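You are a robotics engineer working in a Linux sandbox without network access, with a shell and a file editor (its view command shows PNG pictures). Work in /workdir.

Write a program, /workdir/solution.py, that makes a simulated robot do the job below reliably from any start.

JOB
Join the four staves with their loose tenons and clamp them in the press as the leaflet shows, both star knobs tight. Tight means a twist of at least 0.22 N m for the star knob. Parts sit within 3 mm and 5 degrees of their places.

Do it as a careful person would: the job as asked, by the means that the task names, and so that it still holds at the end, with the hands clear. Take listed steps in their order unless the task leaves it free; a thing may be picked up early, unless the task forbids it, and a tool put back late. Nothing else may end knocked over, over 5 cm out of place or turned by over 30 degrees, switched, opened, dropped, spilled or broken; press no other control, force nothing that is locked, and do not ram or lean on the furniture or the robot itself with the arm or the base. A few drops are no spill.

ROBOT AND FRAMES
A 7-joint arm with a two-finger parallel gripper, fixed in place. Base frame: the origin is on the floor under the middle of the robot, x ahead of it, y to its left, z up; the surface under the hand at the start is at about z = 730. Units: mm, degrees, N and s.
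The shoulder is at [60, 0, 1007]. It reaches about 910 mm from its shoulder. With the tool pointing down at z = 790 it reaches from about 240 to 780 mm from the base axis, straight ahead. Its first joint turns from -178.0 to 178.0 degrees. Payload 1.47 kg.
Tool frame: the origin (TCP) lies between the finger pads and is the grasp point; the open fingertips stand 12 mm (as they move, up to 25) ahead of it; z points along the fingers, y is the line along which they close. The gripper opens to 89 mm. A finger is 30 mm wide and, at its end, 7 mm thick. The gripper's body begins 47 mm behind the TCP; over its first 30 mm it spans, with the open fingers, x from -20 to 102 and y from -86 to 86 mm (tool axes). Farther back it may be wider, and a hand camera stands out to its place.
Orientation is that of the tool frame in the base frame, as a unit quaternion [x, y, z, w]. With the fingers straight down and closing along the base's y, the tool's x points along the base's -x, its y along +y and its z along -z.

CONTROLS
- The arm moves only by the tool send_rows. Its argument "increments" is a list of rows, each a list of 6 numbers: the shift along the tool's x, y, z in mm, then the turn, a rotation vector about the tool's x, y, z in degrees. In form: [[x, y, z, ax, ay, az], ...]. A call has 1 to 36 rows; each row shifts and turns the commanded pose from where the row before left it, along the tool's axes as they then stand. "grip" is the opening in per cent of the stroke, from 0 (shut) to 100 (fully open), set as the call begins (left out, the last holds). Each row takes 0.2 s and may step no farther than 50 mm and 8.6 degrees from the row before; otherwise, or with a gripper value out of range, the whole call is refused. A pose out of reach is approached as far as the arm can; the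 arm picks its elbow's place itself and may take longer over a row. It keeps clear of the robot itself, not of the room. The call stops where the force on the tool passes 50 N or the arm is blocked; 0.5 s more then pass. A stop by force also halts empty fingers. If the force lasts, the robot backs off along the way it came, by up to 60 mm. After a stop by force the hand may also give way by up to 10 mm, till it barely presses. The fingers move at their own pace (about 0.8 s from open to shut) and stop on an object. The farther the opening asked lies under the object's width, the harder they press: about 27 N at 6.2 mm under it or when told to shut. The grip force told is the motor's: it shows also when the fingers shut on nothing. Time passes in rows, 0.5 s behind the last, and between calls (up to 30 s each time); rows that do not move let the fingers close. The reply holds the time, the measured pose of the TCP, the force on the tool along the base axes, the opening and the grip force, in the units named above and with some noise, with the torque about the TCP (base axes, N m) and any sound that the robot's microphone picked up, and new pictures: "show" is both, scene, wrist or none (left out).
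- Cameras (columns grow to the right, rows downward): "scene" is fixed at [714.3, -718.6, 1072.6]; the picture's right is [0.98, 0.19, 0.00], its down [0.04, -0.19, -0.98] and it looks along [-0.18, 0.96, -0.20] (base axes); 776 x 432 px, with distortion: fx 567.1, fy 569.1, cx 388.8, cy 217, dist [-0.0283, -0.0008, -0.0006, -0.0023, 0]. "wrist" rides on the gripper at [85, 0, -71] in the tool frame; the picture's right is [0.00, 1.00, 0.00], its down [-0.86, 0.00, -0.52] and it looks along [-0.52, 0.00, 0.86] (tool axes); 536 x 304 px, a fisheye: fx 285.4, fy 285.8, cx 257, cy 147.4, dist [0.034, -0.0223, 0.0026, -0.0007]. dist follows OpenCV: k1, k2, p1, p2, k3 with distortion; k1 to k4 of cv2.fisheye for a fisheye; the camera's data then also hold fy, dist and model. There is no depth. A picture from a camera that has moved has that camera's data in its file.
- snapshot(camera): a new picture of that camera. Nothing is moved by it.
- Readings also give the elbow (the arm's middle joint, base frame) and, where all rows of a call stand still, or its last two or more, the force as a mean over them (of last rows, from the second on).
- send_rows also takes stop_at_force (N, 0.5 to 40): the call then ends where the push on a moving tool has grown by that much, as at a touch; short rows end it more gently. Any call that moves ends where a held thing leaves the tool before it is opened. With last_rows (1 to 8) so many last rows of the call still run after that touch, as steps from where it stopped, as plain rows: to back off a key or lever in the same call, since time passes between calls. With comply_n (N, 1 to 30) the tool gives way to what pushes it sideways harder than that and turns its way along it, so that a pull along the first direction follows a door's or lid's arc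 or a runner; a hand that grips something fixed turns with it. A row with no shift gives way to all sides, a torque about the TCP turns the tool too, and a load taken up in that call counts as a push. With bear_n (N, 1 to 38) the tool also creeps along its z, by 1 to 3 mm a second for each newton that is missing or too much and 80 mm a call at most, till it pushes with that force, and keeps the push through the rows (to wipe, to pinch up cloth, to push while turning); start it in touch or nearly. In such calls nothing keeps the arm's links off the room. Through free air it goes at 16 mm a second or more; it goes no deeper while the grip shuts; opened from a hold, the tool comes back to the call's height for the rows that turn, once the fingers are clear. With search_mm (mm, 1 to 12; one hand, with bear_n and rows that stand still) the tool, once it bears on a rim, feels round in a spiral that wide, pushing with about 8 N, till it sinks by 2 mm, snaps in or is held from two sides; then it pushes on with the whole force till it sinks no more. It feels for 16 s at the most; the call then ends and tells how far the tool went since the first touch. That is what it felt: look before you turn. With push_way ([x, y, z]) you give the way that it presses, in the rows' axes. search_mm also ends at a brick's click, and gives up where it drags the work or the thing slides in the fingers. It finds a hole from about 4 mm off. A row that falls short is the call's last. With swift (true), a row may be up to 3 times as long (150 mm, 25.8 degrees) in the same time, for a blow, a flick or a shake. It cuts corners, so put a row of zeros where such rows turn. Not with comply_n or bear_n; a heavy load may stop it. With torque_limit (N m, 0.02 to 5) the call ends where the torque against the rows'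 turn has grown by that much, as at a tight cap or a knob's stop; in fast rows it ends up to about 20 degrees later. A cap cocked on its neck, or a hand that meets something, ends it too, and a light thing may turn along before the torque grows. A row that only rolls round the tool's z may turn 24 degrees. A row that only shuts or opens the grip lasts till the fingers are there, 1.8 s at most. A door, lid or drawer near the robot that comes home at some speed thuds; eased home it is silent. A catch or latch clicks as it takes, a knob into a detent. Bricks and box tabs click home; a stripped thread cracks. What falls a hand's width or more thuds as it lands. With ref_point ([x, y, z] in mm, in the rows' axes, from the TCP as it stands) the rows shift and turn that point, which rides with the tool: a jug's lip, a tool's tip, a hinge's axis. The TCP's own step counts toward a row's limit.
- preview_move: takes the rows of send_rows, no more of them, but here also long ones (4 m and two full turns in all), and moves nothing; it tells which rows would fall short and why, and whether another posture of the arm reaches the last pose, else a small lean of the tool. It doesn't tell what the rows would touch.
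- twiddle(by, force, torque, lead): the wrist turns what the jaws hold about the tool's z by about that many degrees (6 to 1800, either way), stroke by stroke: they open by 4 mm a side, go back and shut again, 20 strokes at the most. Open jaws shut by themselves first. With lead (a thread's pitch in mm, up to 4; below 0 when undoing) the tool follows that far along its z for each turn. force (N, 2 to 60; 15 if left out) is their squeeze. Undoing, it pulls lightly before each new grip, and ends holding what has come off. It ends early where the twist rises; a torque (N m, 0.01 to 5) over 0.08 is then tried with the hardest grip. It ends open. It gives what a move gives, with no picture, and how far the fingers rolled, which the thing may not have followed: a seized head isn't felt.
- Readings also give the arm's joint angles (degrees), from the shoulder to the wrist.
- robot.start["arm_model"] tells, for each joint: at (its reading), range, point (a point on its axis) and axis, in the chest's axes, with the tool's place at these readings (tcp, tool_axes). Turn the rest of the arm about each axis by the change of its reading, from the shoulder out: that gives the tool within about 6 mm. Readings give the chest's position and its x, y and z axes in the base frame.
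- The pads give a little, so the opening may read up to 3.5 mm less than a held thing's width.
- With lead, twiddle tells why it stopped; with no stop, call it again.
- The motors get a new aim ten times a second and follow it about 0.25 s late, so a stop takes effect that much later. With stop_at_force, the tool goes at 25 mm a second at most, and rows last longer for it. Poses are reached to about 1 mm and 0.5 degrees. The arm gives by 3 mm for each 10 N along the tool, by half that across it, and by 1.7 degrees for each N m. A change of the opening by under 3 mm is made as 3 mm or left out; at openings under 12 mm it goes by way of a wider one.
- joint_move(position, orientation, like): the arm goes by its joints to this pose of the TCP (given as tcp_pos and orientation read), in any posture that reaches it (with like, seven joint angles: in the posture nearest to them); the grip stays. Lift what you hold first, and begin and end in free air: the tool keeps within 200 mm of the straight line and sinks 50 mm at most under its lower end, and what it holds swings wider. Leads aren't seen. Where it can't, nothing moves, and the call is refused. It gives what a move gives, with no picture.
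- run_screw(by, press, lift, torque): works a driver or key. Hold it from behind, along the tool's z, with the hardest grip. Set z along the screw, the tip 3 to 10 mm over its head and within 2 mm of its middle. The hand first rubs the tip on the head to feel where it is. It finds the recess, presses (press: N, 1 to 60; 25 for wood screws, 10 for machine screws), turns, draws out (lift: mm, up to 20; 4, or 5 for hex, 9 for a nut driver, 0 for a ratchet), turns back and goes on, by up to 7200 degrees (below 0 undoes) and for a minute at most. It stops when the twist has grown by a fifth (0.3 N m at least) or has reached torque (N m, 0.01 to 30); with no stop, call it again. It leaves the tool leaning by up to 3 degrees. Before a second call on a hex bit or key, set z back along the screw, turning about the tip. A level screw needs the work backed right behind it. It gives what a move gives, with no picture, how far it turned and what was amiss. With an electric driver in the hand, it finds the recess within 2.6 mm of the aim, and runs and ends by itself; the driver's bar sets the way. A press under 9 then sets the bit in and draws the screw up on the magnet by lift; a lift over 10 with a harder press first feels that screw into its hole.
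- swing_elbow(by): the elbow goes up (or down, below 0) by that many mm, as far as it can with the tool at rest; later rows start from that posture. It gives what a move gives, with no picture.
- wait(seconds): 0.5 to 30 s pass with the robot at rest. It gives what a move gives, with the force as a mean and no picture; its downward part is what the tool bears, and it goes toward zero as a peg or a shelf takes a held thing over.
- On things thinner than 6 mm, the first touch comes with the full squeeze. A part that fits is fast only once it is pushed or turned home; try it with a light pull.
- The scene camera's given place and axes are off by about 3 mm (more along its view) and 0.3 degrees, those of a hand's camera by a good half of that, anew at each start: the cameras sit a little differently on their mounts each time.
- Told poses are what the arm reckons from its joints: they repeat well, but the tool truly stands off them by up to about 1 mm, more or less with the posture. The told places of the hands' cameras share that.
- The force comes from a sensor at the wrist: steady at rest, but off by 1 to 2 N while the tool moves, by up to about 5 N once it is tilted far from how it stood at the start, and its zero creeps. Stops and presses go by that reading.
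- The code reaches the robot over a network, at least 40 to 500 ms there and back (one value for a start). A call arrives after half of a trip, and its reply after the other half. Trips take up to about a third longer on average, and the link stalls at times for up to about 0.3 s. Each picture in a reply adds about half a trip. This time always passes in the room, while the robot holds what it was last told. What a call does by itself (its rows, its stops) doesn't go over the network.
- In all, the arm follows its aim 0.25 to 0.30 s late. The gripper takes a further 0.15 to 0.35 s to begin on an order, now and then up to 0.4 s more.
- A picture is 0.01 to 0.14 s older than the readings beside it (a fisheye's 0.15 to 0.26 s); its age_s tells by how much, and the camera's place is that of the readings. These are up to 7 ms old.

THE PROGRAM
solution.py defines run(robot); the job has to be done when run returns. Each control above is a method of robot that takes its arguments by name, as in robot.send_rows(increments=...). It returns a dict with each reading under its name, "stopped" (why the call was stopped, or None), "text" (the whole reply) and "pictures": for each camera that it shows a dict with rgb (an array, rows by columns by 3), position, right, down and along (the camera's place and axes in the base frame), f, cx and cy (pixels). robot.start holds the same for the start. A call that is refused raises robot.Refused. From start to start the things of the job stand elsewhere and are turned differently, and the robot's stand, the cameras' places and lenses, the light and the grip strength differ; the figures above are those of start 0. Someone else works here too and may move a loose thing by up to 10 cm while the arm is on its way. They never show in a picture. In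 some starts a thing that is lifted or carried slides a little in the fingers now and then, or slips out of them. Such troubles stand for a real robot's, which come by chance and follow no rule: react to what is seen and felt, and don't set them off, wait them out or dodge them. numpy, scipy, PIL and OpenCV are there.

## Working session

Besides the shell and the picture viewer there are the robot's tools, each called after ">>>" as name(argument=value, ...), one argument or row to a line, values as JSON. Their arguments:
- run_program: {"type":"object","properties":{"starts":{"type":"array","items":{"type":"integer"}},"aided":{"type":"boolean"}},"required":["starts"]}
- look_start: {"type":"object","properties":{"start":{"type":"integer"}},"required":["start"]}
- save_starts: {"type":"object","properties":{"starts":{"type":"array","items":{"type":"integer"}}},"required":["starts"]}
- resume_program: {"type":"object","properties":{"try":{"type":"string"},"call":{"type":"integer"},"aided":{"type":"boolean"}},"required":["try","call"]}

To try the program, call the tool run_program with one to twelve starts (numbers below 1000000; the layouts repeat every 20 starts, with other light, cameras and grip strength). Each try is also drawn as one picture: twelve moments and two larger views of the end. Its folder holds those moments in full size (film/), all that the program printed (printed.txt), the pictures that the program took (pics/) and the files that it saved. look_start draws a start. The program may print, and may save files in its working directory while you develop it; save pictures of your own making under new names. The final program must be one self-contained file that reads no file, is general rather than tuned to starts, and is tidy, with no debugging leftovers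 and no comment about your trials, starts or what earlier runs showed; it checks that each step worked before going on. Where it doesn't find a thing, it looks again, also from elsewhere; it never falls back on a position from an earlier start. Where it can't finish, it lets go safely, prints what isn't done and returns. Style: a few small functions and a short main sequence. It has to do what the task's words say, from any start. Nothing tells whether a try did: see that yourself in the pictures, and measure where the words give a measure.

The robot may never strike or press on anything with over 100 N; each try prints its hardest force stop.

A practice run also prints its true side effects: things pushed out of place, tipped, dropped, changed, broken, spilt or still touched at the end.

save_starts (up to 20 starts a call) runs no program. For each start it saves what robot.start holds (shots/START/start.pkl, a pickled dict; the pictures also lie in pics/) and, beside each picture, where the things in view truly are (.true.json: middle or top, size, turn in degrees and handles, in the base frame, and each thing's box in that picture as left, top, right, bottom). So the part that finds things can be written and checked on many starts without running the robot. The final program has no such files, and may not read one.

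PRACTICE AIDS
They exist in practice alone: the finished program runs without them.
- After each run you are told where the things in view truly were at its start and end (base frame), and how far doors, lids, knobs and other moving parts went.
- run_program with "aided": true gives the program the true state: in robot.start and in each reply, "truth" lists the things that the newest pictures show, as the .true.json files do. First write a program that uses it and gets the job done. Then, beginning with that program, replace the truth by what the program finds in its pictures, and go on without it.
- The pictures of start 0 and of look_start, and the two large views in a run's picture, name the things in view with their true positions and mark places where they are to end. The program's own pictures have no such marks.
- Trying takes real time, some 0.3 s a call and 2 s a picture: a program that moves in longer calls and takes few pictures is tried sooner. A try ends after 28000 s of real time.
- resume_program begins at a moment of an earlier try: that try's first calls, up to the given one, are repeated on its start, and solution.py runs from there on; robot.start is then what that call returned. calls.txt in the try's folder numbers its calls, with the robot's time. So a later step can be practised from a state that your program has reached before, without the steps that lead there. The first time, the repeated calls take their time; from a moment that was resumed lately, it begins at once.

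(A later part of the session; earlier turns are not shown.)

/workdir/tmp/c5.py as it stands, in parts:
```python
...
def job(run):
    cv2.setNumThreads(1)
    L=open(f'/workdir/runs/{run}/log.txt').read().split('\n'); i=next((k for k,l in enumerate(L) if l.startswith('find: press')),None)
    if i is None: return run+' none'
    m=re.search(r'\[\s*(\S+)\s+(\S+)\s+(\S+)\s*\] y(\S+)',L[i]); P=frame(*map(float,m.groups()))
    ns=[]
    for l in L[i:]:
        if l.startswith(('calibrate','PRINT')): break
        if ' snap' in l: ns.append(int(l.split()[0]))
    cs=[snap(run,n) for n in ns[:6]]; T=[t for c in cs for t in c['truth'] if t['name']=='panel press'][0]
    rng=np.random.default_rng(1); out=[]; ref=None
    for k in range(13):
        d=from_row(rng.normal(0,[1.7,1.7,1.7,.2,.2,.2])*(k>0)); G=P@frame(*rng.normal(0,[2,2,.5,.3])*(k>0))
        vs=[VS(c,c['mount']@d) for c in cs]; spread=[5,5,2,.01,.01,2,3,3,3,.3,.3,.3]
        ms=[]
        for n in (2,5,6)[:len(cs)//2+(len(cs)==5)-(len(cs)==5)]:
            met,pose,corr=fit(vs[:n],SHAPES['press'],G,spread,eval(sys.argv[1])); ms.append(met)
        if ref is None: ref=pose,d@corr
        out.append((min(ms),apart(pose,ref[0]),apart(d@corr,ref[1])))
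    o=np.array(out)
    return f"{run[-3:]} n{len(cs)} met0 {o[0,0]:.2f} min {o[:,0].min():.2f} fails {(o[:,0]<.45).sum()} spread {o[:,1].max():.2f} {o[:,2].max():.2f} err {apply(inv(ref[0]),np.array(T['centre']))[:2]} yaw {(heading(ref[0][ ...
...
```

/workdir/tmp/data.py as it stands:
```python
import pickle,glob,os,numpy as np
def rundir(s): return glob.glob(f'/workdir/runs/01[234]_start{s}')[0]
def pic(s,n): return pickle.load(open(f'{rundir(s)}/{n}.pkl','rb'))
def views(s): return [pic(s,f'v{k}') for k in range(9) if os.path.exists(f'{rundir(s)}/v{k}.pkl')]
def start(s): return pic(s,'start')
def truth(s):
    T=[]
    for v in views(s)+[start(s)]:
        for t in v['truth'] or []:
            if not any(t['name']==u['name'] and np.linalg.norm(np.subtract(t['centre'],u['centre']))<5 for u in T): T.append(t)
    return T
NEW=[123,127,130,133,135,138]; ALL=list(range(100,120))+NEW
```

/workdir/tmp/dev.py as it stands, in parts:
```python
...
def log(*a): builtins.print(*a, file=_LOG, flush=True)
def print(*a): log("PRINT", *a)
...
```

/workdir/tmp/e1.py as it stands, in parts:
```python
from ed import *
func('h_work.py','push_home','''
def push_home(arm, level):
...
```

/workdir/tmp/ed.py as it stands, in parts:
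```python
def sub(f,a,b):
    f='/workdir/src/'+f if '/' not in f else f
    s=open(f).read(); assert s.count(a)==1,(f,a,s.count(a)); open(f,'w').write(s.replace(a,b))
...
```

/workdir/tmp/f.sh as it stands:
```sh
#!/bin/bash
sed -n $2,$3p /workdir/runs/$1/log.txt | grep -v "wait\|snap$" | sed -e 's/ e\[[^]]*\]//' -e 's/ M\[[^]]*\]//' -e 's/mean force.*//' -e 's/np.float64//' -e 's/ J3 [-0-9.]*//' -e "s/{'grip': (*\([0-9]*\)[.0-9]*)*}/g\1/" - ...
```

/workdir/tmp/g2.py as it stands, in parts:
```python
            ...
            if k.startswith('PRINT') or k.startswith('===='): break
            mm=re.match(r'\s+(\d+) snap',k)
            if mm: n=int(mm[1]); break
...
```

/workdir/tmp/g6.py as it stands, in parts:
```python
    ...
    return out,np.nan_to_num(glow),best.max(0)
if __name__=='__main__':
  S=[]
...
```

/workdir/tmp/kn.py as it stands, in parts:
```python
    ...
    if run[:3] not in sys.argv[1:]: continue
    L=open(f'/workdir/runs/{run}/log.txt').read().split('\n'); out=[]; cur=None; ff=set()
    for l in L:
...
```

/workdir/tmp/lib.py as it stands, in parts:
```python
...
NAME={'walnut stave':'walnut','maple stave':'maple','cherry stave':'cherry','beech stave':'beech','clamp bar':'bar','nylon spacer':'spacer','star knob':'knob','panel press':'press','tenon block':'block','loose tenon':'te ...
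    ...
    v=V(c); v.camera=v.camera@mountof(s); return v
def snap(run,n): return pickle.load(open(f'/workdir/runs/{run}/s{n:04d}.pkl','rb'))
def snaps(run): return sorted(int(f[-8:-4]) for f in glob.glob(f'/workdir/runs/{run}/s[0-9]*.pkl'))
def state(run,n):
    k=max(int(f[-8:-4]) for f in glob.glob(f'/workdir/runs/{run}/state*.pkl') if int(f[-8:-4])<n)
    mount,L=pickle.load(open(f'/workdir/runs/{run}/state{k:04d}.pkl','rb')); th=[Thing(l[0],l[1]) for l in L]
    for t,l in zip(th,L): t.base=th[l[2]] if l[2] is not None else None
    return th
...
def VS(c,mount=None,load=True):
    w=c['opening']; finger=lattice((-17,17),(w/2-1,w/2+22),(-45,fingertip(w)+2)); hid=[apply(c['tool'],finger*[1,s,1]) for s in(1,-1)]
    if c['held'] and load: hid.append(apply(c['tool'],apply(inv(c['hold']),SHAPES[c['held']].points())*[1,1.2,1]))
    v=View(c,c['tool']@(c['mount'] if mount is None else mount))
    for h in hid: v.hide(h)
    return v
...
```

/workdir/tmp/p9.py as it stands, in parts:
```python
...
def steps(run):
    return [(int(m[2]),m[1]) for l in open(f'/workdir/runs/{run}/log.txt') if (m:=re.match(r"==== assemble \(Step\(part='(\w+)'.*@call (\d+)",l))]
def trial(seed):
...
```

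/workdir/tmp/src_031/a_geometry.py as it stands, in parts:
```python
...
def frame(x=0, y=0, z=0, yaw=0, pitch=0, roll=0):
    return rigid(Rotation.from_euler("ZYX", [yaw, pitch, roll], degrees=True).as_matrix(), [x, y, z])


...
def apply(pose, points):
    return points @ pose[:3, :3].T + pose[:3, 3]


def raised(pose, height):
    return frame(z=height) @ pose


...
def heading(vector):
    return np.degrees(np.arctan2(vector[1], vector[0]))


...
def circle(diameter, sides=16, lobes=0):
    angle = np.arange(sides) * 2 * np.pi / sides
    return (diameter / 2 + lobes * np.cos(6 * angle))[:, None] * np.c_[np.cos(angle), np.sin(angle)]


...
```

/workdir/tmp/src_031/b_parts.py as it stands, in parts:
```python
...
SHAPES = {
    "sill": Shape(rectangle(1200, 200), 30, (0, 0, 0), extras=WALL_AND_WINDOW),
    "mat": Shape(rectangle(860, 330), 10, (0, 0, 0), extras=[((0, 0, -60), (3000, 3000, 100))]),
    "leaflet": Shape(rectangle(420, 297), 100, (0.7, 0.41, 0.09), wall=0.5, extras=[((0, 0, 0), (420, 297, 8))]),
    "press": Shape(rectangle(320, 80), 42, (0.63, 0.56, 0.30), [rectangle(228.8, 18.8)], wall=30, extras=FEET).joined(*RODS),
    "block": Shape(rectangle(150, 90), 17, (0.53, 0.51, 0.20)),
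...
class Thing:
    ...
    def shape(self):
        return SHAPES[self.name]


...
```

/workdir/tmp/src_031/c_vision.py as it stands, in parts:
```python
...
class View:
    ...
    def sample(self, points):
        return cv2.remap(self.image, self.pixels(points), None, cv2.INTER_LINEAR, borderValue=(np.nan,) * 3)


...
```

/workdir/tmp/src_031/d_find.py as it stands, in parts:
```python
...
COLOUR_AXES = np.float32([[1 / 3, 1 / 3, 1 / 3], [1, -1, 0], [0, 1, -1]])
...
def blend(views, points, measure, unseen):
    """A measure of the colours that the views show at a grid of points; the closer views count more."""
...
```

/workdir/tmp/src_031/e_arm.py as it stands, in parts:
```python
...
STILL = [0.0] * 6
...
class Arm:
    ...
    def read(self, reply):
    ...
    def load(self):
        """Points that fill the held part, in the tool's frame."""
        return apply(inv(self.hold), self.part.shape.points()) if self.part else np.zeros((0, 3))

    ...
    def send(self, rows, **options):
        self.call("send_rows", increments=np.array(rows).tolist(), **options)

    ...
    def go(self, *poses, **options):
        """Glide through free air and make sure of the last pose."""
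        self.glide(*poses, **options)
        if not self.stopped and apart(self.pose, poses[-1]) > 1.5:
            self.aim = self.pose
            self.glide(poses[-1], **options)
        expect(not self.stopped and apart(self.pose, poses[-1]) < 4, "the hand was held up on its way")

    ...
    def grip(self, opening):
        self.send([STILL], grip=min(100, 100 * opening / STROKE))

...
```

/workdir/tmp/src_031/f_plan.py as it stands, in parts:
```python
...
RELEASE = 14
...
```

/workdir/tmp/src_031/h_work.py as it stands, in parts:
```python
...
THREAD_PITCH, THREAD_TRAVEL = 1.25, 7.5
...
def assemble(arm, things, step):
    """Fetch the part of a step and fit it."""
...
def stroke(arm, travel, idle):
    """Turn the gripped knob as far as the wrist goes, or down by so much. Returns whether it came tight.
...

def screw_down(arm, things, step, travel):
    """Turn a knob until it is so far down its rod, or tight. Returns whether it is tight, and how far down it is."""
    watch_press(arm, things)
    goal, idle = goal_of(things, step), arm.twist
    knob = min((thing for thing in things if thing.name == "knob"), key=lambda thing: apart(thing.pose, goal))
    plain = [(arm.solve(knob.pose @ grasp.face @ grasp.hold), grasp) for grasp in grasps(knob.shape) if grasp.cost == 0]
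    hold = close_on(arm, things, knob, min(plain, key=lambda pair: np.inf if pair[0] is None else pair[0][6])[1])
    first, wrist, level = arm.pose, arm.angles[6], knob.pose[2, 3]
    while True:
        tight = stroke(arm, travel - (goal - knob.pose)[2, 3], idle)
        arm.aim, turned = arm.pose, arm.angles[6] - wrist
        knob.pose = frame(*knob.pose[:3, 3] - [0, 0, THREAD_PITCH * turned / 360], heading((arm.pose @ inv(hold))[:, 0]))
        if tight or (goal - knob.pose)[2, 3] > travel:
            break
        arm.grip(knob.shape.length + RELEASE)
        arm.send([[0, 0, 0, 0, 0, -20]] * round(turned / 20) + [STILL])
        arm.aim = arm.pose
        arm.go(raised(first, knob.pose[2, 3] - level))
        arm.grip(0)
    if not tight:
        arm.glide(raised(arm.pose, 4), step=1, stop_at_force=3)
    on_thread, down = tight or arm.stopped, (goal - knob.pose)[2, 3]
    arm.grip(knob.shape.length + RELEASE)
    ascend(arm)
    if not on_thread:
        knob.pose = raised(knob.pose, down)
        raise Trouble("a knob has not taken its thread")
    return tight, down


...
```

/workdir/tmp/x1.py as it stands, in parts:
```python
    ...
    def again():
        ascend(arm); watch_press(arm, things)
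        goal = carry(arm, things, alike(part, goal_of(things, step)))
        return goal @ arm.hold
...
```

View /workdir/tmp/a.png

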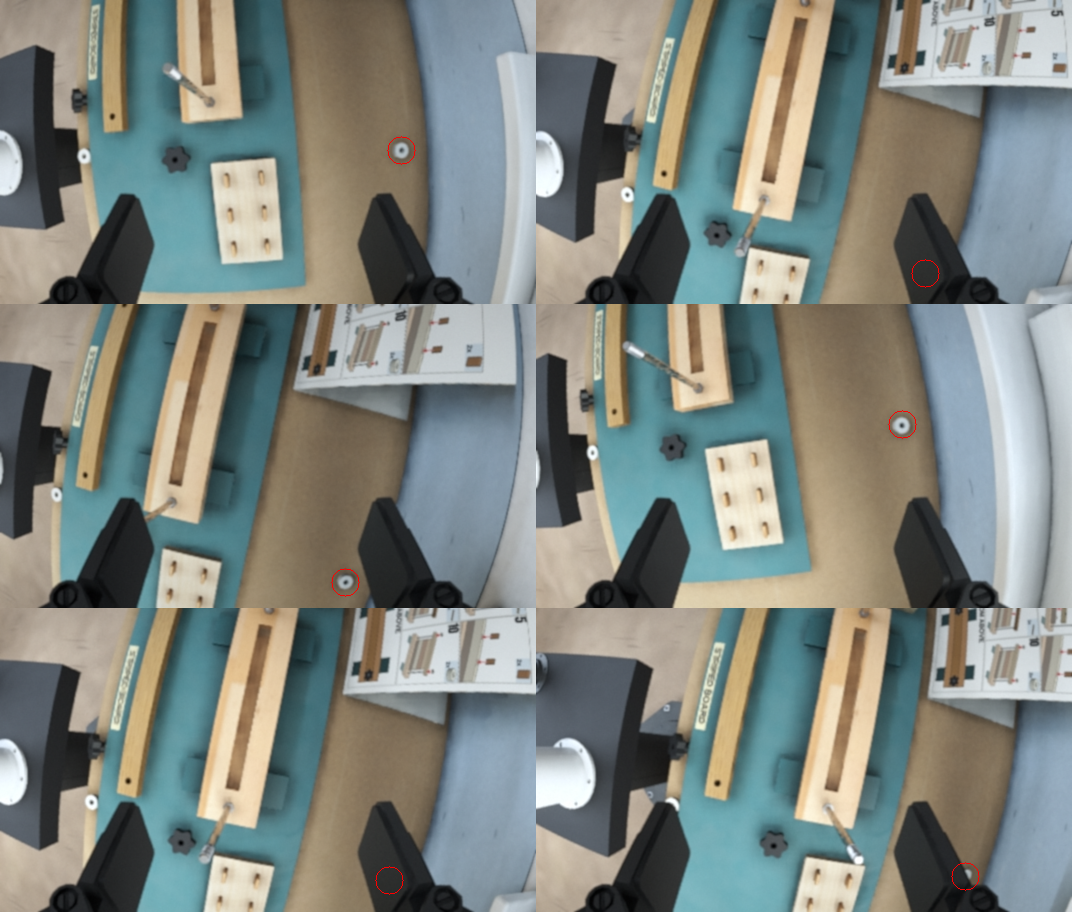

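```bash
cd /workdir/tmp; cat > r2.py <<'E'
import lib
from lib import *
import os,re
def survey_of(run):
    ns=snaps(run); L=open(f'/workdir/runs/{run}/log.txt').read()
    if '==== assemble' not in L: return None
    end=int(re.search(r'==== assemble.*@call (\d+)',L)[1]); first=L[:L.index('find: press')]
    sw=[int(x) for x in re.findall(r'(\d+) snap',first)]
    m=snap(run,[n for n in ns if n>end][0])['mount']; things=state(run,end+1)
    T={}
    for n in ns:
        if n>end: break
        for t in snap(run,n)['truth'] or []: T[(t['name'],*np.round(np.array(t['centre'])/8))]=t
    return things,[VS(snap(run,n),m) for n in sw],list(T.values())
RUNS=[r for r in sorted(os.listdir('/workdir/runs')) if r[:3] in('021','022','025','026','027','031')]
if __name__=='__main__':
    seen=set()
    for run in RUNS:
        s=survey_of(run)
        if not s: continue
        things,vs,T=s; mat=things[0]; leaf=[t for t in things if t.name=='leaflet']
        line=''
        for t in T:
            if NAME.get(t['name']) in('spacer','knob'):
                P=np.array(t['centre'],float); l=apply(inv(mat.pose),P)
                if l[1]>170 or abs(l[0])>430: line+=f" {NAME[t['name']]} u{l[0]:.0f} v{l[1]:.0f} leaf{apply(inv(leaf[0].pose),P)[0] if leaf else 0:.0f}"
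        k=int(run[-3:])%20
        if k not in seen: seen.add(k); print(k,line)
    print(len(RUNS))
E
python r2.py
```

```text
1  spacer u107 v257 leaf362
2 
4 
5  spacer u327 v271 leaf550
6  spacer u283 v253 leaf543
7  spacer u126 v282 leaf397
8  spacer u69 v203 leaf338
10  knob u332 v228 leaf572
12  spacer u216 v234 leaf433
0  knob u347 v259 leaf589
3  spacer u229 v333 leaf495
9 
11  knob u402 v277 leaf665
13 
14 
15  knob u400 v179 leaf682
16 
17 
18 
19  spacer u326 v226 leaf573
68
```

```bash
cd /workdir; for r in 472 474; do n=$(grep -n "PRINT the knob found no way" runs/031_start$r/log.txt | cut -d: -f1); m=$(head -$n runs/031_start$r/log.txt | grep -n "> seat" | tail -1 | cut -d: -f1); tmp/f.sh 031_start$r $((m-16)) $((m+6)) 150 | grep -v join; sed -n ${m},${n}p runs/031_start$r/log.txt | grep "^touch" | cut -d' ' -f2 | tr '\n' ' '; echo; echo; done
```

```text
refit: knob met 0.67 [452. -398.8 763.6] y-44.7 t0 moved [-0.1 -0.3 -0. -18.6] T[452 -399 752] y-46 t0 d(local)[0.1 -0.1 -0.1]
refit: knob met 0.69 [452. -398.8 763.6] y-46.6 t0 moved [0.1 -0.4 -0. 19.6] T[452 -399 752] y-46 t0 d(local)[0.2 -0.1 -0.1]
 524 send4 [451.8 -398.7 802.3] F[0.4 0.2 -0.7] op59.3 J7 120.2 
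 525 send8 f8 [452.1 -398.7 772.3] F[0.5 0.4 -0.9] op59.3 J7 120 
 526 send1 g0 [452.1 -398.7 772.5] F[0.3 0.4 -0.6] op37.6/27 J7 120 
 527 send4 [451.9 -398.5 792.6] F[0.4 0.5 -1.3] op37.6 J7 119.9 
 528 send12 [451.3 -398.4 1056.6] F[0.4 0.4 -1.2] op31.9 J7 119.9 
 531 snap knob T[377 -180 1083] y29 t2 d(local)[1.2 -1.9 47. ]
refit: press met 0.69 [504.6 -109.9 782.6] y-90 t0 moved [0.9 -0.1 -0. -0. ] T[505 -110 854] y-90 t0 d(local)[0.1 0.4 92.4]
 533 send5 [504.6 -247.5 1052.6] F[0.5 0.2 -1.4] op31.9 J7 151.2 
 535 snap knob T[504 -249 1079] y-61 t3 d(local)[1.2 -1.2 46.6]
refit: press met 0.70 [504.2 -109.5 782.6] y-89.9 t0 moved [-0.4 -0.4 0. 0.1] T[505 -110 854] y-90 t0 d(local)[0.5 0.8 92.4]
> seat knob tool goal [504.5 -247.5 992.4] @call 535
 536 send19 [504 -240.7 1012.3] F[0.4 0.3 -1.4] op31.9 J7 151.9 
 537 send16 f2.5 [504.7 -240.7 989.3] F[0.2 0.3 -1.4] op31.9 J7 151.9 
touch: -3.1 off [-0.2 0.8 0.1]
 538 send4 [504.5 -240.7 993.4] F[0.6 0.3 -1.1] op31.9 J7 151.9 
 539 send4 f7 [504.5 -240.6 989.1] F[0.4 0.5 -1.3] op31.9 J7 151.9 
touch: -3.3 off [0. 0.9 0.1]
-3.1 -3.3 

refit: knob met 0.63 [436.9 -338.3 763.3] y-27.5 t0 moved [0.3 -0.6 -0. -19. ] T[436 -338 752] y-28 t0 d(local)[-1. -0.1 0.2]
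refit: knob met 0.62 [436.9 -338.3 763.3] y-28.8 t0 moved [0.6 -0.2 -0. 19.7] T[436 -338 752] y-28 t0 d(local)[-1. -0.2 0.2]
 596 send4 [437 -338 802] F[-0.6 -0.4 -0.6] op59.2 J7 165.8 
 597 send8 f8 [437.2 -337.8 772.2] F[-1 -0.3 -0.8] op59.2 J7 165.5 
 598 send1 g0 [437.3 -337.8 772.4] F[-1 -0.4 -0.6] op37.6/28 J7 165.5 
 599 send4 [436.7 -337.6 792.1] F[-0.4 -0.2 -1.3] op37.6 J7 165.5 
 600 send12 [436.8 -338.2 1056.9] F[-0.2 -0.3 -1.1] op32.8 J7 166.2 
 603 snap knob T[374 62 1083] y-90 t2 d(local)[-1.4 0. 46.2]
refit: press met 0.63 [504.6 -10.3 782.3] y-90.1 t0 moved [0.1 0.4 0. 0.1] T[505 -10 854] y-90 t0 d(local)[-0.3 0.4 92.7]
 605 send5 [504.3 -148.7 1052.1] F[-0.6 -0.2 -0.9] op32.8 J7 -108.1 
 607 snap knob T[504 -147 1078] y-91 t1 d(local)[-1.6 -0.3 46.3]
refit: press met 0.65 [504.7 -10.3 782.3] y-90 t0 moved [0. 0.1 -0. 0.1] T[505 -10 854] y-90 t0 d(local)[-0.3 0.3 92.7]
> seat knob tool goal [504.8 -148.4 992.4] @call 607
 608 send19 [511.3 -149 1011.4] F[-0.6 -0.3 -1] op32.8 J7 -108.3 
 609 send16 f2.5 [511 -148.9 988.1] F[-0.6 -0.3 -0.9] op32.8 J7 -108.4 
touch: -4.3 off [-0.5 0.2 -0.1]
 610 send4 [511.2 -149 992.4] F[-0.6 0 -1.5] op32.8 J7 -108.4 
 611 send4 f7 [511.2 -149.2 988.8] F[-0.5 -0.2 -0.8] op32.8 J7 -108.4 
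touch: -3.6 off [-0.8 0.4 -0.1]
-4.3 -3.6 
```

```bash
cd /workdir; f=runs/031_start481/log.txt; grep -n "^====\|PRINT" $f | tail -9 | cut -c1-110; n=$(grep -n "==== tighten" $f | head -1 | cut -d: -f1); m=$(grep -n "PRINT a knob" $f | cut -d: -f1); sed -n ${n},${m}p $f | grep "torque_limit" | sed -e 's/{.*}//' -e 's/ e\[[^]]*\]//' -e 's/J3 [-0-9.]*//' -e 's/: the torque.*//' | cut -c1-150 | head -50
```

```text
607:==== assemble (Step(part='spacer', landmark='press', x=138, z=170, depth=25),) @call 450
649:==== assemble (Step(part='knob', landmark='press', x=-138, z=201, depth=7.5),) @call 481
694:==== assemble (Step(part='knob', landmark='press', x=138, z=201, depth=7.5),) @call 511
739:==== run_down (Step(part='knob', landmark='press', x=138, z=201, depth=7.5),) @call 541
788:==== tighten (Step(part='knob', landmark='press', x=-138, z=201, depth=7.5),) @call 585
1392:PRINT a knob is not down and tight
1412:==== tighten (Step(part='knob', landmark='press', x=138, z=201, depth=7.5),) @call 1199
1432:==== tighten (Step(part='knob', landmark='press', x=-138, z=201, depth=7.5),) @call 1214
1451:==== tighten (Step(part='knob', landmark='press', x=138, z=201, depth=7.5),) @call 1228
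  596 send27  t1102 [454.9, 176.9, 993.1] F[4.9, 0.1, 0.2] M[-0.05, 0.11, 0.03] op38.1  J7 114.5 
  601 send27  t1115 [454.9, 176.8, 991.9] F[2.4, -2.5, 0.3] M[-0.11, 0.11, 0.03] op37.5  J7 115.0 
  606 send27  t1129 [454.9, 176.9, 991.2] F[1.0, -2.9, 1.8] M[-0.08, 0.04, 0.04] op37.5  J7 114.9 
  611 send27  t1144 [454.6, 177.6, 990.3] F[1.6, -1.7, 0.3] M[-0.35, 0.0, -0.02] op37.5  J7 114.2 
  616 send27  t1158 [454.8, 177.4, 989.4] F[2.4, -1.6, 0.1] M[-0.07, 0.03, 0.02] op37.2  J7 114.3 
  621 send27  t1172 [454.6, 177.4, 988.7] F[2.5, -1.5, 0.2] M[-0.06, 0.02, 0.03] op37.2  J7 114.3 
  626 send27  t1186 [454.5, 177.6, 987.7] F[4.7, 0.1, 0.5] M[-0.31, 0.16, 0.03] op38.1  J7 114.5 
  631 send27  t1201 [454.8, 177.6, 987.5] F[1.9, -1.8, 0.2] M[-0.1, 0.0, 0.02] op37.5  J7 114.7 
  636 send27  t1214 [454.8, 178.2, 986.4] F[2.1, 4.1, 0.1] M[-0.09, 0.29, 0.06] op37.5  J7 114.2 
  641 send27  t1228 [455.1, 177.9, 986.1] F[1.6, 2.2, 1.2] M[-0.15, 0.15, -0.11] op37.5  J7 3.6 stopped in row 15
  658 send27  t1249 [454.1, 178.4, 986.0] F[0.6, 1.4, 0.7] M[-0.13, 0.1, -0.18] op41.7  J7 -121.2 stopped in row 3
  675 send27  t1270 [454.6, 178.0, 985.4] F[0.4, 1.5, 0.9] M[-0.09, 0.1, -0.27] op41.7  J7 -123.1 stopped in row 3
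  692 send27  t1291 [454.5, 178.1, 985.2] F[2.0, 1.5, 0.5] M[-0.13, 0.14, -0.25] op41.7  J7 -121.9 stopped in row 3
  709 send27  t1311 [455.0, 177.9, 985.3] F[0.5, 1.4, 0.9] M[-0.16, 0.08, -0.18] op41.7  J7 -123.4 stopped in row 3
  726 send27  t1331 [454.6, 178.2, 985.3] F[0.9, 1.5, 0.8] M[-0.13, 0.12, -0.19] op41.7  J7 -122.6 stopped in row 3
  743 send27  t1352 [454.2, 178.2, 985.2] F[0.7, 0.9, 1.0] M[-0.05, 0.09, -0.19] op41.7  J7 -122.6 stopped in row 3
  760 send27  t1372 [454.4, 178.4, 985.3] F[0.5, 1.6, 0.8] M[-0.08, 0.11, -0.21] op41.7  J7 -122.7 stopped in row 3
  777 send27  t1392 [454.6, 178.3, 985.3] F[-0.7, 2.1, 0.9] M[-0.09, 0.08, -0.23] op41.7  J7 -122.9 stopped in row 3
  794 send27  t1412 [454.5, 178.5, 985.2] F[-0.9, 2.1, 0.7] M[-0.08, 0.09, -0.2] op41.7  J7 -122.9 stopped in row 3
  811 send27  t1433 [454.4, 178.5, 985.4] F[-1.6, 1.8, 0.8] M[-0.13, 0.12, -0.21] op41.7  J7 -122.8 stopped in row 3
  828 send27  t1454 [454.8, 178.0, 985.7] F[1.0, 1.4, 1.1] M[-0.09, 0.07, -0.2] op41.7  J7 -123.2 stopped in row 3
  845 send27  t1474 [454.1, 178.5, 984.8] F[0.1, 1.1, 0.6] M[-0.08, 0.01, -0.18] op41.7  J7 -122.5 stopped in row 3
  862 send27  t1494 [454.4, 178.4, 984.9] F[0.9, 2.6, 0.4] M[-0.04, 0.09, -0.23] op41.7  J7 -123.4 stopped in row 3
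  879 send27  t1515 [454.0, 178.5, 984.9] F[1.5, 2.6, 0.5] M[-0.15, 0.19, -0.22] op41.7  J7 -122.6 stopped in row 3
  896 send27  t1535 [454.1, 178.7, 984.9] F[0.6, 1.7, 0.2] M[-0.15, 0.14, -0.22] op41.7  J7 -122.6 stopped in row 3
  913 send27  t1555 [454.4, 178.3, 985.1] F[0.8, 1.7, 0.7] M[-0.06, 0.04, -0.22] op41.7  J7 -123.1 stopped in row 3
  930 send27  t1576 [455.0, 178.2, 984.0] F[0.5, 1.5, 0.7] M[-0.05, 0.04, -0.24] op41.7  J7 -123.2 stopped in row 3
  947 send27  t1596 [454.6, 178.2, 984.4] F[-0.1, 2.5, 0.3] M[-0.1, 0.05, -0.26] op41.7  J7 -122.2 stopped in row 3
  964 send27  t1616 [454.7, 178.3, 984.6] F[0.1, 1.1, 0.6] M[-0.09, 0.06, -0.21] op41.7  J7 -123.3 stopped in row 3
  981 send27  t1636 [454.5, 178.1, 984.6] F[0.8, 2.2, 0.4] M[-0.04, 0.05, -0.21] op41.7  J7 -122.6 stopped in row 3
  998 send27  t1656 [454.7, 178.2, 984.3] F[0.7, 1.3, -0.2] M[-0.08, 0.01, -0.17] op41.7  J7 -123.1 stopped in row 3
  1015 send27  t1676 [454.0, 178.6, 984.2] F[-0.3, 1.7, 0.4] M[-0.11, 0.03, -0.23] op41.7  J7 -122.8 stopped in row 3
  1032 send27  t1696 [454.3, 178.5, 984.1] F[0.2, 2.0, 0.4] M[-0.13, 0.01, -0.23] op41.7  J7 -123.1 stopped in row 3
  1049 send21  t1716 [454.1, 178.6, 984.3] F[-0.3, 1.8, 0.4] M[-0.13, 0.06, -0.24] op41.7  J7 -123.0 stopped in row 3
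  1066 send21  t1737 [454.2, 178.2, 984.1] F[0.9, 2.3, 0.5] M[-0.18, 0.09, -0.2] op41.7  J7 -122.8 stopped in row 3
  1083 send21  t1756 [453.8, 178.6, 984.3] F[-1.2, 3.2, 0.5] M[-0.17, 0.02, -0.23] op41.7  J7 -122.9 stopped in row 3
  1100 send15  t1776 [454.6, 178.1, 982.9] F[0.8, 2.1, 0.1] M[-0.15, 0.01, -0.22] op41.7  J7 -123.3 stopped in row 3
  1117 send15  t1799 [454.4, 178.1, 982.5] F[0.3, 1.9, 0.1] M[-0.11, 0.0, -0.27] op41.7  J7 -122.8 stopped in row 3
  1134 send9  t1821 [453.5, 178.9, 982.4] F[-1.4, 2.3, -0.1] M[-0.04, 0.05, -0.27] op41.7  J7 -122.4 stopped in row 3
  1151 send9  t1841 [453.7, 178.5, 982.6] F[1.6, 3.6, -0.1] M[-0.12, 0.08, -0.23] op41.7  J7 -122.6 stopped in row 3
  1168 send9  t1863 [454.4, 178.1, 982.6] F[2.4, 2.4, 0.0] M[-0.19, 0.19, -0.24] op41.7  J7 -122.4 stopped in row 3
```

```bash
cd /workdir; for p in "476 held up on its way" "477 did not close on the spacer" "480 held up over" "476 did not close on the knob"; do r=${p%% *}; n=$(grep -n "PRINT.*${p#* }" runs/031_start$r/log.txt | head -1 | cut -d: -f1); echo "--- $p"; tmp/f.sh 031_start$r $((n-9)) $((n+1)) 190; done
```

```text
--- 476 held up on its way
> set_aside @call 116
 117 send3 [320.5 319.1 1116.6] F[0.1 0.2 -0.9] op42.1 J7 112.9 
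 118 join [296.2 238.1 1143.5] F[0.5 0.3 -0.9] op42.1 J7 107.8 
 119 send9 [295.5 238.3 917.9] F[0.6 0.4 -0.5] op42.1 J7 59.3 
 120 send15 f5 [295.8 238.4 864.9] F[0.5 0.3 -0.4] op42.1 J7 36.8 
 121 send10 f2.5 [295.9 238.7 859] F[0.3 0.1 0.3] op42.1 J7 34.5 STOP7
 122 send1 g63 [295.8 238.7 859] F[0.3 0.1 0.5] op56.4 J7 34.5 
 123 send10 [214.9 147.6 902.3] F[0.4 0.2 0.4] op56.4 J7 -28 out of reach approached as far as the arm can: row 5 (row 5: the arm would meet the robot's body; short by 27 mm and 0 degrees)
 124 send4 [215.4 147.3 902.1] F[0.5 0.3 0.4] op56.4 J7 -27.8 out of reach approached as far as the arm can: row 1 (row 1: the arm would meet the robot's body; short by 47 mm and 0 degrees)
PRINT the hand was held up on its way
 125 send12 [211.6 143.9 932.4] F[0.6 0.3 0.4] op56.4 J7 -26.4 out of reach approached as far as the arm can: row 2 (row 2: the arm would meet the robot's body; short by 35 mm and 0 degrees)
--- 477 did not close on the spacer
easiest_grasp: cost 0 face [0. 0. 1.] lean 0 at [-0. 0. 17.2] open 46
 453 join [643.3 -16.6 1049.6] F[0 -0.4 -0.3] op37.4 J7 149.7 
 454 send8 g51 [643.1 -16.7 857] F[-0.2 -0.3 -0.3] op45.5 J7 149 
refit: spacer met 0.74 [643.8 -15.5 749.4] y-2.2 t0 moved [0.1 0.5 0. -0.5] T[644 -16 745] y-42 t0 d(local)[0.3 -0.5 0.6]
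 457 send4 [643.9 -15.9 796.9] F[-0.5 -0.2 -0.1] op45.5 J7 150 
 458 send8 f8 [643.6 -15.7 767] F[-0.2 -0.1 0] op45.5 J7 149.7 
 459 send1 g0 [643.6 -15.7 767] F[-0.2 -0.2 -0.1] op0.0/20 J7 149.8 
PRINT the fingers did not close on the spacer properly
 460 send1 g15 [643.6 -15.7 767] F[-0.1 -0.1 -0.1] op14 J7 149.7 
--- 480 held up over
refit: bar met 0.81 [395.9 169.1 762.4] y-45.1 t0 moved [0.4 -0.2 -0. 0. ] T[396 170 751] y-45 t0 d(local)[-0.6 0.7 -0.4]
easiest_grasp: cost 0 face [0. 0. 1.] lean 0 at [-0. 0. 7.4] open 54
 398 join [396.2 168.8 1050.6] F[-0.2 0 0.3] op51.2 J7 -108.2 
 399 send8 g60 [396 168.4 859.9] F[-0.1 0 -0.1] op54 J7 -108.3 
refit: bar met 0.82 [396. 169. 762.4] y-45.1 t0 moved [0.1 0.1 0. -0. ] T[396 170 751] y-45 t0 d(local)[-0.7 0.7 -0.4]
 402 send4 [396.2 168.4 799.7] F[-0.2 0 0.4] op54 J7 -108.3 
 403 send7 f8 [397 169.3 783.6] F[-0.4 -0.6 2.8] op54.5 J7 -108.3 STOP6
PRINT the fingers were held up over the bar
 404 send12 [396.2 168.3 1050.3] F[0 0 0.3] op54 J7 -108.4 
--- 476 did not close on the knob
 610 send8 g66 [698.2 20.9 862.4] F[-0.3 -0.3 0.6] op58.4 J7 -111.4 
refit: knob met 0.72 [698. 20.6 763.4] y56.2 t0 moved [0. -0.2 -0. 2.3] T[698 20 752] y-64 t0 d(local)[-0.5 -0.3 0.1]
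refit: knob met 0.70 [698. 20.6 763.4] y57.4 t0 moved [-0.1 -0.3 -0. -16.4] T[698 20 752] y-64 t0 d(local)[-0.5 -0.3 0.1]
refit: knob met 0.70 [698. 20.6 763.4] y54.6 t0 moved [0.1 -0.2 -0. 20.8] T[698 20 752] y-64 t0 d(local)[-0.5 -0.4 0.1]
 613 send4 [698.3 21.1 803] F[-0.2 -0.2 0.4] op58.4 J7 -113.3 
 614 send8 f8 [698.3 21.1 772.6] F[-0.2 -0.1 0.4] op58.4 J7 -113.1 
 615 send1 g0 [698.2 21.1 772.5] F[-0.2 -0.1 0.5] op0.0/23 J7 -113.1 
PRINT the fingers did not close on the knob properly
 616 send1 g15 [698.2 20.1 772.6] F[-0.3 -0.1 0.4] op14 J7 -113.2 
```

```bash
cd /workdir; f=runs/031_start481/log.txt; for a in 641 658 1168; do awk -v a=$a '$1>=a && $1<a+17 && $2 ~ /^send/' $f | sed -e 's/.*M\[[^,]*,[^,]*, \([^]]*\)\] op\([0-9./]*\) J3 [-0-9.]* J7 \([-0-9.]*\).*/\1,\2,\3/' | tr '\n' ' '; echo; echo; done; awk '$1>=1185 && $1<1215 && $2 ~ /^send/' $f | sed -e 's/.*M\[[^,]*,[^,]*, \([^]]*\)\] op\([0-9./]*\) J3 [-0-9.]* J7 \([-0-9.]*\).*/\1,\2,\3/' | tr '\n' ' '; echo; echo; for r in 473 477 480; do f=runs/031_start$r/log.txt; n=$(grep -n "==== tighten" $f | head -1 | cut -d: -f1); m=$(grep -n "==== tighten" $f | sed -n 2p | cut -d: -f1); sed -n ${n},${m}p $f | grep " send" | tail -42 | sed -e 's/.*M\[[^,]*,[^,]*, \([^]]*\)\] op\([0-9./]*\) J3 [-0-9.]* J7 \([-0-9.]*\).*/\1,\2,\3/' | tr '\n' ' '; echo; echo; done
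```

```text
-0.11,37.5,3.6 0.13,37.5,4.9 0.27,37.5,7.0 0.24,37.5,8.6 0.27,37.5,10.9 0.28,37.5,12.8 0.31,37.5,14.9 0.27,37.5,16.7 0.27,37.5,18.7 0.27,37.5,20.8 0.31,37.5,22.5 0.3,37.5,24.6 0.28,37.5,26.6 -0.01,55.7,27.2 -0.01,55.7,-132.0 -0.01,55.7,-123.8 0.01,41.7/28,-123.9 

-0.18,41.7,-121.2 0.09,41.7,-120.0 0.09,41.7,-117.9 0.14,41.7,-116.0 0.14,41.7,-114.2 0.22,41.7,-112.1 0.29,41.2,-110.2 0.21,41.2,-108.1 0.18,40.9,-106.1 0.14,40.3,-104.1 0.06,40.0,-102.0 0.07,39.5,-100.0 -0.04,39.2,-97.9 -0.01,56.0,-97.9 -0.01,56.0,-117.9 -0.01,56.0,-123.9 0.01,41.2/28,-123.9 

-0.24,41.7,-122.4 0.03,41.7,-121.0 0.07,41.7,-119.2 0.12,41.7,-117.4 0.14,41.7,-115.4 0.23,41.7,-113.7 0.32,41.2,-111.6 0.27,41.2,-109.5 0.21,41.2,-107.5 0.18,40.9,-105.2 0.11,40.3,-103.5 0.08,40.0,-101.7 0.03,39.5,-99.4 -0.02,39.5,-99.3 -0.05,56.0,-99.3 -0.05,56.0,-99.3 -0.05,56.0,-99.3 

-0.05,58.8,-157.8 -0.05,58.8,-150.5 -0.06,58.8,-150.5 0.0,37.5/28,-150.4 -0.13,38.1,-149.9 0.37,38.1,-148.6 0.96,38.1,-147.8 -0.06,55.7,-145.8 -0.05,55.7,-144.2 -0.06,58.8,-166.2 -0.05,58.8,-167.7 -0.04,58.8,-167.7 -0.06,38.1/28,-167.7 -0.19,37.5,116.1 0.13,37.5,117.2 0.87,37.5,118.0 -0.04,55.7,119.5 -0.06,55.7,120.9 

-0.01,37.1/27,-130.1 0.03,37.1,106.5 0.0,55.4,106.5 0.0,55.4,-129.8 0.0,55.4,-129.7 -0.02,37.1/27,-129.8 -0.04,37.1,106.5 0.0,55.4,106.5 0.0,55.4,-130.7 0.0,55.4,-130.7 0.0,37.4/26,-130.7 -0.04,37.4,106.4 -0.01,55.8,106.4 -0.01,55.8,-129.8 0.0,55.8,-129.7 0.0,37.1/27,-129.9 -0.02,37.1,106.2 -0.01,55.4,106.2 0.0,55.4,-130.0 0.0,55.4,-129.9 0.0,37.1/27,-129.9 -0.09,37.1,-4.0 0.14,37.1,-2.4 0.2,37.1,-0.7 0.25,37.1,1.5 0.24,37.1,3.3 0.26,37.1,5.2 0.28,37.1,7.2 0.25,37.1,9.4 0.24,37.1,11.2 0.28,37.4,13.1 0.27,37.4,15.4 0.35,37.4,17.2 0.28,37.4,19.0 0.0,55.4,19.6 -0.01,55.4,-118.0 -0.01,55.4,-130.2 0.01,42.1/27,-130.2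 0.26,37.4,-96.8 0.74,37.4,-95.9 -0.01,55.8,-94.4 -0.01,55.8,-93.2 

0.02,55.3,102.4 0.01,55.3,-135.6 0.02,55.3,-135.6 0.03,37.1/28,-135.7 -0.02,37.1,102.4 0.01,55.3,102.4 0.01,55.3,-135.6 0.01,55.3,-135.4 0.02,37.4/28,-135.4 0.01,37.4,102.2 0.01,55.6,102.3 0.01,55.6,-135.4 0.02,55.3,-135.4 0.04,37.4/28,-135.5 0.0,37.4,102.3 0.02,56.0,102.3 0.01,56.0,-135.6 0.01,56.0,-136.0 -0.01,37.4/28,-136.0 -0.02,37.4,101.7 0.01,55.3,101.8 0.01,55.3,-135.6 0.02,55.3,-135.7 0.01,38.1/28,-135.7 0.1,38.1,102.1 0.01,55.6,102.0 0.02,55.6,-135.8 0.02,55.6,-135.6 0.05,37.4/28,-135.7 -0.03,37.4,4.1 0.21,37.4,5.7 0.21,37.4,7.3 0.29,37.4,9.6 0.36,37.4,11.3 0.37,37.4,13.2 0.34,37.4,15.3 0.35,37.4,17.2 0.33,37.4,19.2 0.35,37.1,21.2 0.54,37.1,23.1 0.02,56.0,23.8 0.01,56.0,24.6 

0.0,55.2,-146.8 0.01,55.2,-146.6 0.01,37.2/29,-146.6 -0.02,37.2,92.8 0.0,55.2,92.8 0.0,55.2,-146.1 0.0,55.2,-146.8 0.0,37.7/27,-146.7 -0.03,37.7,92.0 0.0,55.6,91.7 0.0,55.6,-146.7 0.0,55.6,-146.0 -0.02,37.2/28,-146.0 -0.03,37.2,92.7 0.0,55.2,92.4 0.0,55.2,-146.5 0.0,55.2,-146.4 0.0,37.2/28,-146.4 0.02,37.2,93.1 0.0,55.2,92.6 0.0,55.2,-146.4 0.01,55.2,-146.1 0.0,37.7/28,-146.1 0.08,37.7,92.6 0.0,55.6,92.2 0.0,55.6,-146.8 0.0,55.6,-146.7 0.01,37.2/28,-146.5 -0.1,37.2,-15.4 0.19,37.2,-14.0 0.23,37.2,-11.9 0.29,37.2,-10.0 0.22,37.2,-8.2 0.34,37.2,-6.0 0.35,37.2,-4.2 0.29,37.2,-2.0 0.33,37.2,-0.3 0.31,37.2,1.9 0.39,37.2,3.9 0.88,37.7,5.0 0.0,55.2,6.5 0.0,55.2,8.0 
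```

```bash
cd /workdir/tmp; cat > e2.py <<'E'
from ed import *
sub('h_work.py','''    first, wrist, level = arm.pose, arm.angles[6], knob.pose[2, 3]
    while True:
        tight = stroke(arm, travel - (goal - knob.pose)[2, 3], idle)
        arm.aim, turned = arm.pose, arm.angles[6] - wrist
        knob.pose = frame(*knob.pose[:3, 3] - [0, 0, THREAD_PITCH * turned / 360], heading((arm.pose @ inv(hold))[:, 0]))
        if tight or (goal - knob.pose)[2, 3] > travel:
            break
        arm.grip(knob.shape.length + RELEASE)
        arm.send([[0, 0, 0, 0, 0, -20]] * round(turned / 20) + [STILL])
        arm.aim = arm.pose
        arm.go(raised(first, knob.pose[2, 3] - level))
        arm.grip(0)
''','''    while True:
        wrist = arm.angles[6]
        tight = stroke(arm, travel - (goal - knob.pose)[2, 3], idle)
        arm.aim, sunk = arm.pose, THREAD_PITCH * (arm.angles[6] - wrist) / 360
        knob.pose = frame(*knob.pose[:3, 3] - [0, 0, sunk], heading((arm.pose @ inv(hold))[:, 0]))
        if tight or (goal - knob.pose)[2, 3] > travel:
            break
        regrip(arm, knob, hold)
''')
sub('h_work.py','''def screw_down(''','''def regrip(arm, knob, hold):
    """Open the fingers, wind the wrist back by whole lobes of the star and shut them on its flats again."""
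    lobes = int((arm.angles[6] + 168) / 60)
    arm.grip(knob.shape.length + RELEASE)
    arm.send([[0, 0, 0, 0, 0, -20]] * 3 * lobes + [STILL])
    arm.aim = arm.pose
    arm.go(knob.pose @ hold @ frame(yaw=-60 * lobes))
    arm.grip(0)


def screw_down(''')
E
python e2.py; python mock.py 103 | tail -2
cat > r3.py <<'E'
from r2 import *
import sys
def cmap(views,colour,points,sd):
    def likeness(colours):
        off=(colours-colour)/np.float32(sd); return np.log(0.1+np.exp(-0.5*(off**2).sum(2)))
    return np.exp(blend(views,points,likeness,np.log(0.1)))-0.1
out=[]
for run in RUNS[int(sys.argv[1])::2]:
    s=survey_of(run)
    if not s: continue
    things,vs,T=s; mat=things[0]
    for t in T:
        nm=NAME.get(t['name'])
        if nm not in('spacer','knob'): continue
        P=np.array(t['centre'],float); top=P+[0,0,SHAPES[nm].height/2]; cols=[];w=[]
        ring=top+np.c_[circle(17 if nm=='spacer' else 24,8),np.zeros(8)]
        for v in vs:
            q=np.float32(apply(inv(v.camera),ring))[None]; c=(np.log(v.sample(q))@COLOUR_AXES.T)[0]
            if np.isfinite(c).all() and q[0,0,2]>100: cols.append(np.median(c,0)); w.append(norm(q[0,0])**-4)
        if cols: out.append((nm,run[-3:],t['tilt'],*apply(inv(mat.pose),P)[:2].round(),*np.average(cols,0,w).round(2),len(cols)))
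        else: print('unseen',run,nm,P)
pickle.dump(out,open(f'r3_{sys.argv[1]}.pkl','wb'))
E
python r3.py 0 & python r3.py 1; wait; python - <<'E'
import pickle,numpy as np
o=pickle.load(open('/workdir/tmp/r3_0.pkl','rb'))+pickle.load(open('/workdir/tmp/r3_1.pkl','rb'))
np.set_printoptions(precision=2,suppress=True)
for nm in('spacer','knob'):
    a=np.array([x[2:] for x in o if x[0]==nm and x[2]<10],float)
    for lo,hi in((-300,-100),(-100,100),(100,220),(220,300),(300,400)):
        b=a[(a[:,2]>lo)&(a[:,2]<=hi)]
        if len(b): print(nm,lo,hi,len(b),'mean',b[:,3:6].mean(0),'min',b[:,3:6].min(0),'max',b[:,3:6].max(0),'views',b[:,6].min())
E
```

```text
   spacer t0 lean 45 cost 11 w24.0 3.3s
468 calls [np.float64(975.5), np.float64(975.3)]
spacer -300 -100 33 mean [0.81 0.39 0.07] min [0.63 0.37 0.06] max [0.96 0.42 0.09] views 2.0
spacer -100 100 53 mean [0.84 0.39 0.07] min [0.68 0.36 0.04] max [0.94 0.43 0.11] views 1.0
spacer 100 220 13 mean [0.74 0.38 0.06] min [0.61 0.36 0.05] max [0.84 0.42 0.08] views 1.0
spacer 220 300 20 mean [0.66 0.38 0.07] min [0.51 0.36 0.05] max [0.85 0.4  0.09] views 1.0
spacer 300 400 5 mean [0.63 0.36 0.05] min [0.43 0.34 0.03] max [0.73 0.37 0.07] views 1.0
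knob -300 -100 26 mean [-0.49  0.37  0.02] min [-0.7   0.34  0.01] max [-0.3   0.39  0.05] views 2.0
knob -100 100 73 mean [-0.46  0.36  0.01] min [-0.64  0.33 -0.01] max [-0.23  0.4   0.04] views 1.0
knob 100 220 5 mean [-0.47  0.36  0.03] min [-0.55  0.35  0.01] max [-0.18  0.36  0.05] views 2.0
knob 220 300 12 mean [-0.82  0.37  0.02] min [-0.89  0.32  0.01] max [-0.73  0.39  0.04] views 1.0
```

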